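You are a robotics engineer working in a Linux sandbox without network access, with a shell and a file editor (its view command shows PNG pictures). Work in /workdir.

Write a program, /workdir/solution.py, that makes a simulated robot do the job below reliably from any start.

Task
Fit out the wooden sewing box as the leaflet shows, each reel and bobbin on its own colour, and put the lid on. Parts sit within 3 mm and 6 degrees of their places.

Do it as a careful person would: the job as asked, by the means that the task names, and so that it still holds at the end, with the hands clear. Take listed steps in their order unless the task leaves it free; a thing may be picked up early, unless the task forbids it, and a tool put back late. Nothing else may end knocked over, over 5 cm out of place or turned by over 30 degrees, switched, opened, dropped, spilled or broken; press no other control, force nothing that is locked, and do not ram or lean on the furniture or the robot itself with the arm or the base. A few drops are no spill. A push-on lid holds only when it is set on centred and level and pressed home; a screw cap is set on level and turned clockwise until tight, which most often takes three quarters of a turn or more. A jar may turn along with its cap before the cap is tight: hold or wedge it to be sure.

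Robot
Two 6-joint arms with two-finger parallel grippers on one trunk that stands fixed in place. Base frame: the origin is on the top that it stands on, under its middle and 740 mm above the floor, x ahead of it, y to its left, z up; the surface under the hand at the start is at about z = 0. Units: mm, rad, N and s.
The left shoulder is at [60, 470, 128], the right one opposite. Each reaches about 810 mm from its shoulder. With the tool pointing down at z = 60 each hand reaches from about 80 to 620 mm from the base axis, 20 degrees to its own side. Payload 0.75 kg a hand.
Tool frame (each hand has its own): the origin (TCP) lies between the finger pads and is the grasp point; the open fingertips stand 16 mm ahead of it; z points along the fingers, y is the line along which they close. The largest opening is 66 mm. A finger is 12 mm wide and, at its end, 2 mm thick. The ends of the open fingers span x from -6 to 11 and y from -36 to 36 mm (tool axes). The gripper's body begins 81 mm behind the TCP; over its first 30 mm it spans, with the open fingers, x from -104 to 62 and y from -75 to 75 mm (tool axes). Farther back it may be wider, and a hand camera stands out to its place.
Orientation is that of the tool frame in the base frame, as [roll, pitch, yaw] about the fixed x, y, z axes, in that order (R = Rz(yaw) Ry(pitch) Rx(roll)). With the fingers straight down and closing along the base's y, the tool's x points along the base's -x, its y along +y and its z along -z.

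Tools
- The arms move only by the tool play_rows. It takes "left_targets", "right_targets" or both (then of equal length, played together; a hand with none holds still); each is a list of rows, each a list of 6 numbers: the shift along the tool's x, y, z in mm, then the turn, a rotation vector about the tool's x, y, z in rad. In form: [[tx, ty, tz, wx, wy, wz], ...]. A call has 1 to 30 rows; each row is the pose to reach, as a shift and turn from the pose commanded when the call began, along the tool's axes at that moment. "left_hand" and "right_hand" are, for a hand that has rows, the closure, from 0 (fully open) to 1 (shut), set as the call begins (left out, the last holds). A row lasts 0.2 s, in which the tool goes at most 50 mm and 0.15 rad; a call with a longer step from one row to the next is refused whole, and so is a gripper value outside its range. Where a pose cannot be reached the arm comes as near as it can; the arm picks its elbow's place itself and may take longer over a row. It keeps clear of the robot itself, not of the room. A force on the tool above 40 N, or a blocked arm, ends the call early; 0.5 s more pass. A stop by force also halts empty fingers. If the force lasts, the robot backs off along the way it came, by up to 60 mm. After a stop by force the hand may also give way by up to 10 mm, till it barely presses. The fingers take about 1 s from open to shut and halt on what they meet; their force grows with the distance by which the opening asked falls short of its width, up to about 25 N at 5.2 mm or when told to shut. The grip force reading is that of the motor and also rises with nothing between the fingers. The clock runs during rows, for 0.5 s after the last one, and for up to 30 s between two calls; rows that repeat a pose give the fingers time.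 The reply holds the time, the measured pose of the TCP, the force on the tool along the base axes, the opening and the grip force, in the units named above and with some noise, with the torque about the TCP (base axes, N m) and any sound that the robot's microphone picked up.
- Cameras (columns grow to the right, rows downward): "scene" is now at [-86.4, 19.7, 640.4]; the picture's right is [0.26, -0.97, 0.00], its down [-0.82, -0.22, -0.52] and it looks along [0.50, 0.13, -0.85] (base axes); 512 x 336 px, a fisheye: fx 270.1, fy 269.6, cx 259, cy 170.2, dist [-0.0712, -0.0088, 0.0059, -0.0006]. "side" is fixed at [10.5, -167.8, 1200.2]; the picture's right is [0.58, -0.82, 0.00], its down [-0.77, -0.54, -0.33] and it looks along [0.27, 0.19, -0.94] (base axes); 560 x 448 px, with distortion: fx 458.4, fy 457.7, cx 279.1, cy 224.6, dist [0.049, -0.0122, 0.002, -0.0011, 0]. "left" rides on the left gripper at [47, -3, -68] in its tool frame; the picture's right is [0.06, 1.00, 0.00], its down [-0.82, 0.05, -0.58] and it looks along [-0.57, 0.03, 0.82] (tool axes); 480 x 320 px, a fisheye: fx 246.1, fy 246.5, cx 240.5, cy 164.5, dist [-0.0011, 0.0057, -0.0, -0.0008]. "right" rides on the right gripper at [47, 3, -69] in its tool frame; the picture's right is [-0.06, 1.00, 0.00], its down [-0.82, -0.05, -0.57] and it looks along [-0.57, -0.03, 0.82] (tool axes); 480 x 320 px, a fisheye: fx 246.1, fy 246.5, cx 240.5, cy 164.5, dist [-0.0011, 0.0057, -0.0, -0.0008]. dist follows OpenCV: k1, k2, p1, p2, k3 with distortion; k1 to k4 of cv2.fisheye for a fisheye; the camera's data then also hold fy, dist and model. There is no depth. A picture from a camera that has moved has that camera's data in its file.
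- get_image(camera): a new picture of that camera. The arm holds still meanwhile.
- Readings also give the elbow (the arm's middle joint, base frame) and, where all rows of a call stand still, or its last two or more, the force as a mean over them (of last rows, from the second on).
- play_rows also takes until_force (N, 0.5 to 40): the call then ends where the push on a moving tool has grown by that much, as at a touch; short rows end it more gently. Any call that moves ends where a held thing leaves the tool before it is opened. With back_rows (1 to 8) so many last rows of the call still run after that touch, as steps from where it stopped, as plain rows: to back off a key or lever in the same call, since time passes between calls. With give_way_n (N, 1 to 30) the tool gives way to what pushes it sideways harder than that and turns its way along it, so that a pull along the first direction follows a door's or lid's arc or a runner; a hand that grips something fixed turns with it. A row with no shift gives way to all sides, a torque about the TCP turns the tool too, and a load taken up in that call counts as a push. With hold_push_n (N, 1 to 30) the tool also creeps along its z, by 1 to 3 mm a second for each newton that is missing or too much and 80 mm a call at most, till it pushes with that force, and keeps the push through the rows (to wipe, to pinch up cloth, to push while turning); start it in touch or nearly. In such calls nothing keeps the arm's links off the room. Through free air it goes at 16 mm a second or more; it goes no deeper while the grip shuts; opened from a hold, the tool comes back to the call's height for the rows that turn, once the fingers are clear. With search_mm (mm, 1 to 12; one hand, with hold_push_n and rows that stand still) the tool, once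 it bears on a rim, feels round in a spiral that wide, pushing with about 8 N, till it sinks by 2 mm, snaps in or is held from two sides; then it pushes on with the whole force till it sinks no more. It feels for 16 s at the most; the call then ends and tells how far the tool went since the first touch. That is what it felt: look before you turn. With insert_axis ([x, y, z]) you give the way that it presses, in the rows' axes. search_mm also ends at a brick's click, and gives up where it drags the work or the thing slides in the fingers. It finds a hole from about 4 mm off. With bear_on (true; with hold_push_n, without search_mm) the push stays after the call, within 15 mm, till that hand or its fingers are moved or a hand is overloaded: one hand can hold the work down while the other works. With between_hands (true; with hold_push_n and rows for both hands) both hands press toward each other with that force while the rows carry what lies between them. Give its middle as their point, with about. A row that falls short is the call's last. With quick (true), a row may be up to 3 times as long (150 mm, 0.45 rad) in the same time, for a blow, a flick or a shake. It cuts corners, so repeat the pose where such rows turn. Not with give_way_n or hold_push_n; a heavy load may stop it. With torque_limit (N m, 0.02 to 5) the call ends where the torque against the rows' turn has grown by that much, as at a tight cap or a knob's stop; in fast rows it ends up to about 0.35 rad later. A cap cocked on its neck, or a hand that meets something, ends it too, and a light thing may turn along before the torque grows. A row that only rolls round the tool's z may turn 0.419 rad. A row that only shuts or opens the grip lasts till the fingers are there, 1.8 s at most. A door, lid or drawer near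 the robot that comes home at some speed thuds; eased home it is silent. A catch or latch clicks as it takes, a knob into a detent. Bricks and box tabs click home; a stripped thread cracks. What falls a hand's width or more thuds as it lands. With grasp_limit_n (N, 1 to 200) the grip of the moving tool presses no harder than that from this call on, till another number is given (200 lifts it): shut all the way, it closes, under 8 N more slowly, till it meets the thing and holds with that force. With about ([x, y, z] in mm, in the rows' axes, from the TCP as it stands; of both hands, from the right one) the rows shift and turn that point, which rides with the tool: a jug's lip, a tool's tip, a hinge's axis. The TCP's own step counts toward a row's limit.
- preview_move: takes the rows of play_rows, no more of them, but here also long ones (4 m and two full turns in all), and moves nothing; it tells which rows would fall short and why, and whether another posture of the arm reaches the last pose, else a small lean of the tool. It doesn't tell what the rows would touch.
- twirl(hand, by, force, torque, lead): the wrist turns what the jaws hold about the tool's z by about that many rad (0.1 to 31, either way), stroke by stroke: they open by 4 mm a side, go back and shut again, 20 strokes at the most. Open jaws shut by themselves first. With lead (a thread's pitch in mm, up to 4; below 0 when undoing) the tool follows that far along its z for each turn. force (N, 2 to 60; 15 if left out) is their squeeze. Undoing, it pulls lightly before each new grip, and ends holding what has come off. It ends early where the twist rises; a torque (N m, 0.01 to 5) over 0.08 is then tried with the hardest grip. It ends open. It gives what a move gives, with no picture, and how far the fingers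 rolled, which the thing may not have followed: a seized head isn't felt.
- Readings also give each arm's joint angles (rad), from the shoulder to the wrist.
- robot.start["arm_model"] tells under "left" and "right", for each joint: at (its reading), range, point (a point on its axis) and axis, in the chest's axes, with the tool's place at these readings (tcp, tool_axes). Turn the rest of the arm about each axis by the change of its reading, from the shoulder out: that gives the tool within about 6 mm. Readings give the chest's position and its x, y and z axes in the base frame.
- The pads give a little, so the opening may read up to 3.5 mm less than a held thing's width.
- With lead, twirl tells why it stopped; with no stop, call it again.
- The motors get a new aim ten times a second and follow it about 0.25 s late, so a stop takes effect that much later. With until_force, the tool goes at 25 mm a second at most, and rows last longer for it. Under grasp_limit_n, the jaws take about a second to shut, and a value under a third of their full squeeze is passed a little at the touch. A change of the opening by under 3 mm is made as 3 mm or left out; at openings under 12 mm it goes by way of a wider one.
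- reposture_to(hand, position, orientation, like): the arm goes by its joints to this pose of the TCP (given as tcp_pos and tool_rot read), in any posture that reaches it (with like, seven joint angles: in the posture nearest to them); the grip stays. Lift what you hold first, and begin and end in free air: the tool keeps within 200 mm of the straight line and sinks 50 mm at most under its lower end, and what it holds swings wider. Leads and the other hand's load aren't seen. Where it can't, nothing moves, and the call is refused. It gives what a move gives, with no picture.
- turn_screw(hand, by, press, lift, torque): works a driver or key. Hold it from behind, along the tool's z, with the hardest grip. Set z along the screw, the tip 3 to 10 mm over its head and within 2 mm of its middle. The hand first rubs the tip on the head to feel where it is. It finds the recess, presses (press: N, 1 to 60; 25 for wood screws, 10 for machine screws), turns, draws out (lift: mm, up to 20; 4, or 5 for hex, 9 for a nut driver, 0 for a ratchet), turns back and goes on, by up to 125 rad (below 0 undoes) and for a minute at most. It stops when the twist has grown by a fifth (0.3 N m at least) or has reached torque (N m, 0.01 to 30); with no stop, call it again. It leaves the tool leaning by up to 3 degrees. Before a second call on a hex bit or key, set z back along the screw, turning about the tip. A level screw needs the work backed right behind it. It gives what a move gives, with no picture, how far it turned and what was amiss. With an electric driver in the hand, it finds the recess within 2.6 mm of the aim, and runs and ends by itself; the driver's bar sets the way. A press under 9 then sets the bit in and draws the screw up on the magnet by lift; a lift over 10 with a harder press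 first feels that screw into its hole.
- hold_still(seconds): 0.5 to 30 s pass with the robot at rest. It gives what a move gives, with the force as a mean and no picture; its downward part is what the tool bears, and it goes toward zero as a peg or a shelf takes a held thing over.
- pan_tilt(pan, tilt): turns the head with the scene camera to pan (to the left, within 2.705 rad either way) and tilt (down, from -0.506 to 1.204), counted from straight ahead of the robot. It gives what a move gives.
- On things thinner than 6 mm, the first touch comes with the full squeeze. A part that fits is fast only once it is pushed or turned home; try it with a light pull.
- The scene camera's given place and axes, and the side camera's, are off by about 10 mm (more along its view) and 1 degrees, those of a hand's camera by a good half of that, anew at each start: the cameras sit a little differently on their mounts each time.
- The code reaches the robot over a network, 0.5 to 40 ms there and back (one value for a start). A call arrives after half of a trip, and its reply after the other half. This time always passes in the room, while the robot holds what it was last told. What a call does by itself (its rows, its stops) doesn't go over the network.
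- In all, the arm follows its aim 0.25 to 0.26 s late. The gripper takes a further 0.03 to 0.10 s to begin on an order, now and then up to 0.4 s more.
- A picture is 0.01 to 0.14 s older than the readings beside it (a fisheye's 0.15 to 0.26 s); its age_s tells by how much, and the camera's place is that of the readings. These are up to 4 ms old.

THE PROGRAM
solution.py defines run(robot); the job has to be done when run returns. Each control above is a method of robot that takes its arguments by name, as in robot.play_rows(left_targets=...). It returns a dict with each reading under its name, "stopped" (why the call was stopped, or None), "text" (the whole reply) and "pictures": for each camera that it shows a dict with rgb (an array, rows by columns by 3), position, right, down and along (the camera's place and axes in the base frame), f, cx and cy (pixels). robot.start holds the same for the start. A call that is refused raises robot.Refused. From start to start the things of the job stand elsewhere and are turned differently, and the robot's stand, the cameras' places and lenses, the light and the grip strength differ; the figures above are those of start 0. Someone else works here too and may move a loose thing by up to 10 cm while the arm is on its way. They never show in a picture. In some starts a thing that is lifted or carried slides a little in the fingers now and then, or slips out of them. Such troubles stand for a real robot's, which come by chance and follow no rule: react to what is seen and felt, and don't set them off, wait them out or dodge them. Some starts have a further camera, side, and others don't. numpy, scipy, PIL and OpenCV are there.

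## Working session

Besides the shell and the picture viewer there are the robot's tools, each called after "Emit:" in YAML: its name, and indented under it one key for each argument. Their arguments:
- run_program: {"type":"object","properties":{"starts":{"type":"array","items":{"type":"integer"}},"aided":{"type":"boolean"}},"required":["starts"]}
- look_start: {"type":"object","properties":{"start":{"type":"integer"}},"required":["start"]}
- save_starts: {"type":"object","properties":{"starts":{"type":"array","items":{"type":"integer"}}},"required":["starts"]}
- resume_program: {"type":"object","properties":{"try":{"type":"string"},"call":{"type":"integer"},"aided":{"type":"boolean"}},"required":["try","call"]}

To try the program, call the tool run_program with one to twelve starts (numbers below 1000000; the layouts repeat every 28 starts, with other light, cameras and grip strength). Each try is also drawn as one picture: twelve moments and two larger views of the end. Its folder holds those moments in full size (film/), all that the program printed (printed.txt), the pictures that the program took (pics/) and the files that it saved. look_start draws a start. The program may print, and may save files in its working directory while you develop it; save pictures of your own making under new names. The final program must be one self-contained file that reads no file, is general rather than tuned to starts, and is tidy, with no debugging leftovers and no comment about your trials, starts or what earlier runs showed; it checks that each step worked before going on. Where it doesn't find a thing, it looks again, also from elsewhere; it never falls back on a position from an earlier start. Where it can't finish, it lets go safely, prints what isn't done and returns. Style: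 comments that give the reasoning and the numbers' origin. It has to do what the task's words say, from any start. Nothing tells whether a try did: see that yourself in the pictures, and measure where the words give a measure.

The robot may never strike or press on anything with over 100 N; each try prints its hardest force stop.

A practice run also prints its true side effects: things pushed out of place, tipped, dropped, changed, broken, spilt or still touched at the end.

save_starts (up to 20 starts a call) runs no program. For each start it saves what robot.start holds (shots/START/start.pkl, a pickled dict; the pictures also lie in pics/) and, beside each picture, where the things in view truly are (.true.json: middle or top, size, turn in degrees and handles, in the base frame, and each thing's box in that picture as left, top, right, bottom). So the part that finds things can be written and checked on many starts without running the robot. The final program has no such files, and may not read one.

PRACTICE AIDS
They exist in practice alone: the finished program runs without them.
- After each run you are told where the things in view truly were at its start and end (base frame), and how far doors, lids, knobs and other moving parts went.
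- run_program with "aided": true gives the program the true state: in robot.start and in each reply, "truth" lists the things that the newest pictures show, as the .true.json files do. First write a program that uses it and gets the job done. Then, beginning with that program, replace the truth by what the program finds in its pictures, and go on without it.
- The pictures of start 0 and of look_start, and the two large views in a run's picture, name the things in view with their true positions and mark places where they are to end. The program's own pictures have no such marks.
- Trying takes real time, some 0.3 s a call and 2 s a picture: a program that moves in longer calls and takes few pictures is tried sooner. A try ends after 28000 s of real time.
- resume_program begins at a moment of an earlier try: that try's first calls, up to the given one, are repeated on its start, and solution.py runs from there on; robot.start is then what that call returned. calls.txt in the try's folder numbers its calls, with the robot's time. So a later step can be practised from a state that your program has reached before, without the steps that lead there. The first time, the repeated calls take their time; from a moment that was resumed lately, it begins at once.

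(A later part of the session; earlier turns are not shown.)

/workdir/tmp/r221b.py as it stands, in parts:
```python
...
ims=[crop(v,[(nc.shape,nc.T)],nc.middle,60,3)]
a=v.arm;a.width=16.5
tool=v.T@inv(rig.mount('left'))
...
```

View /workdir/tmp/a.png

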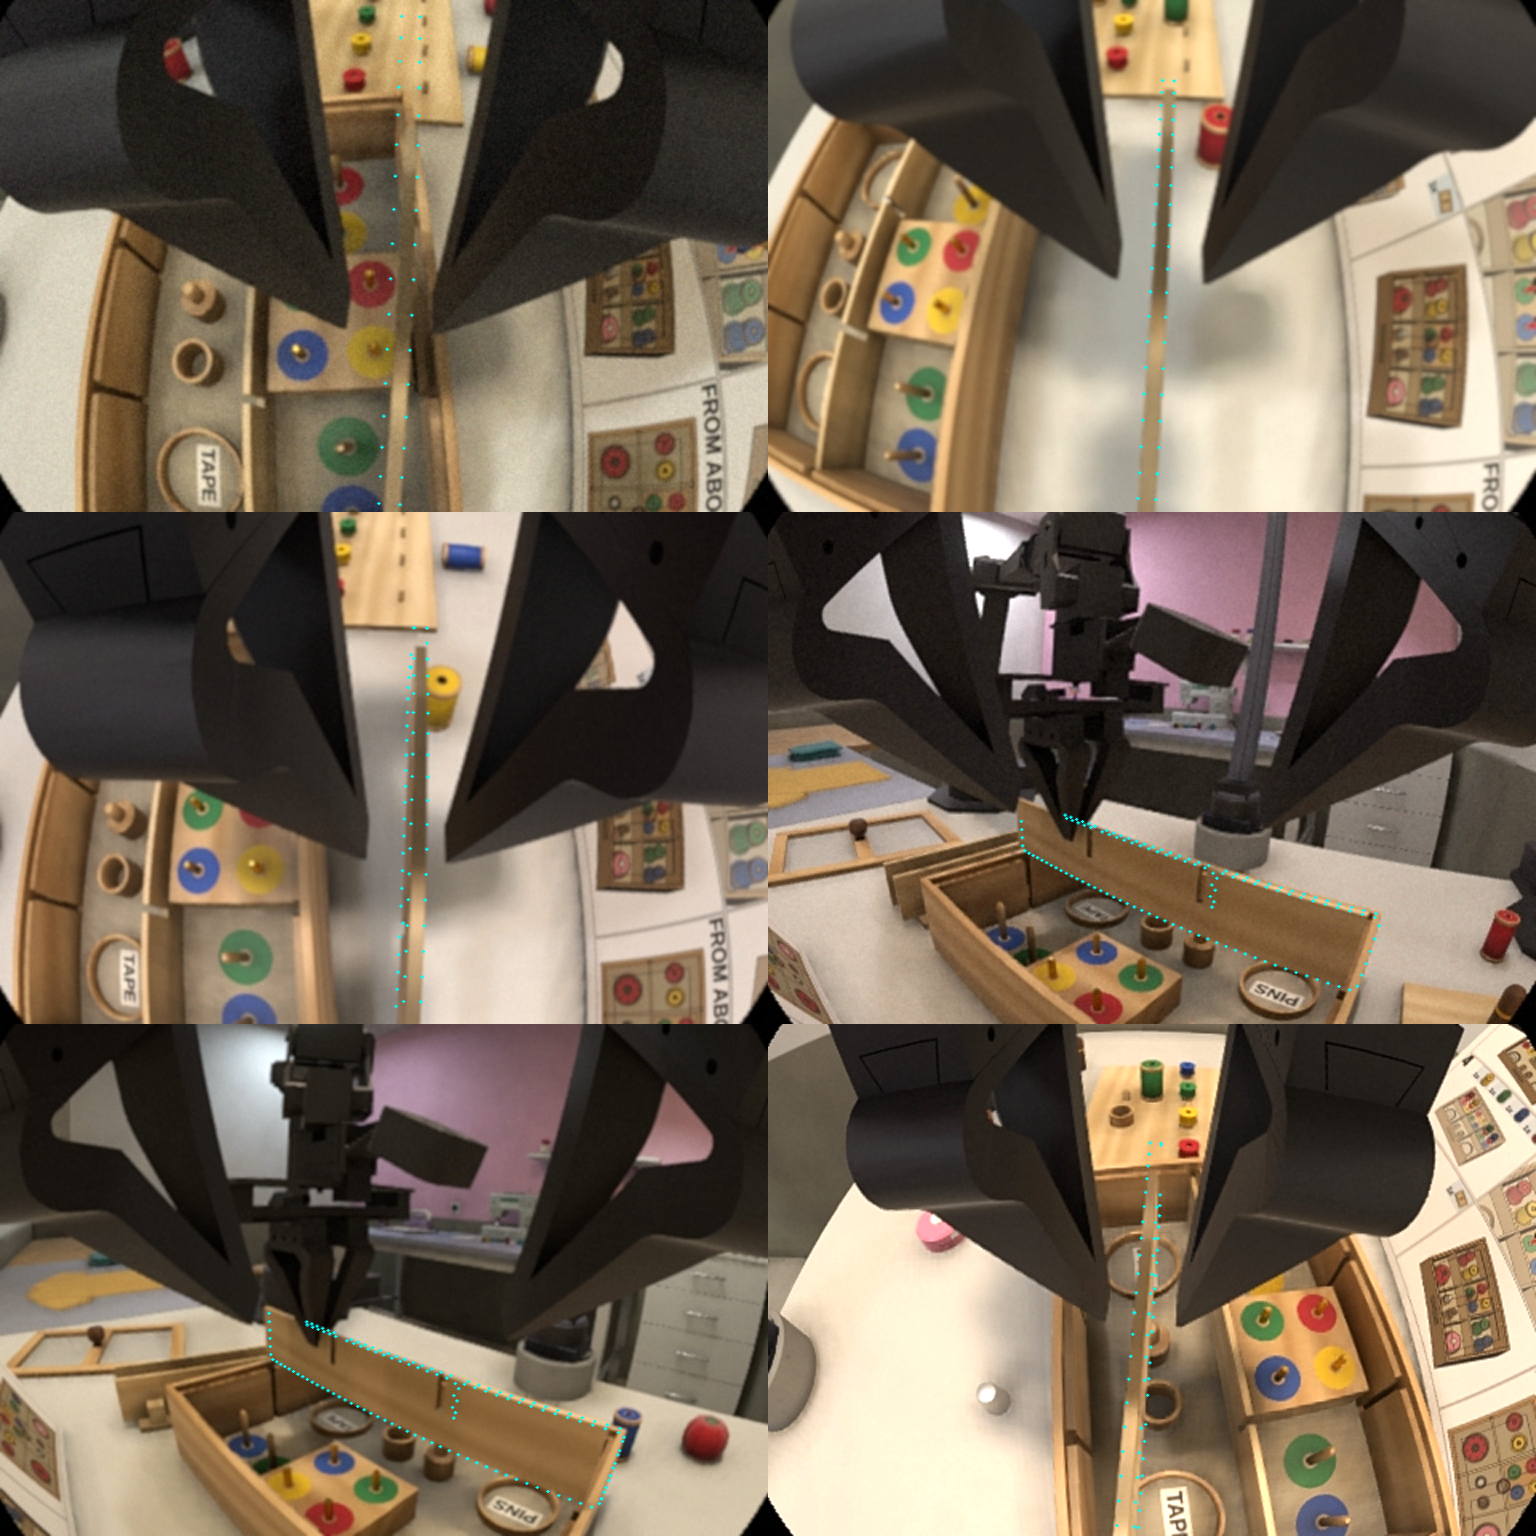

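```bash
cd /workdir; sed -i 's/a=v.arm;a.width=16.5/a=v.arm;a.width=16.5;a.force=np.zeros(3)/' tmp/r221b.py; ./py tmp/r221b.py
```

```text
refit needle case 140 0.61 [-1.03  2.21  0.5 ]
refit needle case 140 0.63 [0.03 0.06 0.11]
True True [270.   176.27   0.6 ]
hold [ 3.44  0.36 49.  ] 179.37292053604313
load 69 0.75 0.75 [-0.06 -0.66 -0.76  0.8  -0.36 -0.  ] w 16.50
857 0.8045325779036827
off [  -0.56 -108.71   70.95] [  -0.15   -0.63 -172.4 ] [0. 0. 0.]
load 80 0.70 0.70 [-0.13 -0.11  0.12  0.12  0.01 -0.  ] w 16.50
859 0.786593707250342
off [ 0.06 -0.87 69.4 ] [   0.45   -0.2  -105.33] [0. 0. 0.]
load 77 0.52 0.52 [ 0.07  0.25 -0.06  0.01  0.11  0.  ] w 16.50
862 0.741424802110818
off [ 0.11 -0.49 27.07] [   0.24   -0.24 -105.05] [0. 0. 0.]
load 74 0.45 0.45 [-0.66 -0.03 -0.42  0.2   0.43  0.  ] w 16.50
885 0.6433260393873085
off [ 8.45 -0.38 23.21] [  17.96  -12.61 -104.2 ] [0. 0. 0.]
--- 909
sits needle case 1 38 0.34 0.31 0.73 4.11 3.15
there True
None
--- 983
sits thimble 1 91 0.64 0.52 0.26 1.31 2.42
there True
True
--- needle case {1024: np.float64(0.89), 1026: np.float64(0.92), 1030: np.float64(0.71), 1032: np.float64(0.0), 1035: np.float64(0.82), 1037: np.float64(0.85)}
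sits needle case 2 147 0.52 0.21 1.99 1.83 0.72
there False
(1024, 1026) False
sits needle case 3 224 0.37 0.23 2.36 -0.37 0.56
there False
(1024, 1026, 1030) False
sits needle case 4 224 0.37 0.23 2.36 -0.37 0.56
there False
(1024, 1026, 1030, 1032) False
sits needle case 3 210 0.39 0.32 1.33 1.16 2.46
there True
(1024, 1026, 1035) None
sits needle case 4 262 0.34 0.29 1.20 -0.14 2.93
there True
(1024, 1026, 1035, 1037) None
--- thimble {1024: np.float64(0.88), 1026: np.float64(1.0), 1030: np.float64(0.34), 1032: np.float64(0.5), 1035: np.float64(0.94), 1037: np.float64(0.92)}
sits thimble 2 167 0.62 0.56 0.60 1.53 4.91
there True
(1024, 1026) True
sits thimble 3 204 0.68 0.51 1.17 4.59 2.36
there True
(1024, 1026, 1030) True
sits thimble 4 248 0.64 0.49 1.56 0.13 1.30
there True
(1024, 1026, 1030, 1032) True
sits thimble 3 260 0.61 0.54 0.94 0.23 4.23
there True
(1024, 1026, 1035) True
sits thimble 4 355 0.56 0.54 0.25 -0.65 1.73
there True
(1024, 1026, 1035, 1037) True
```

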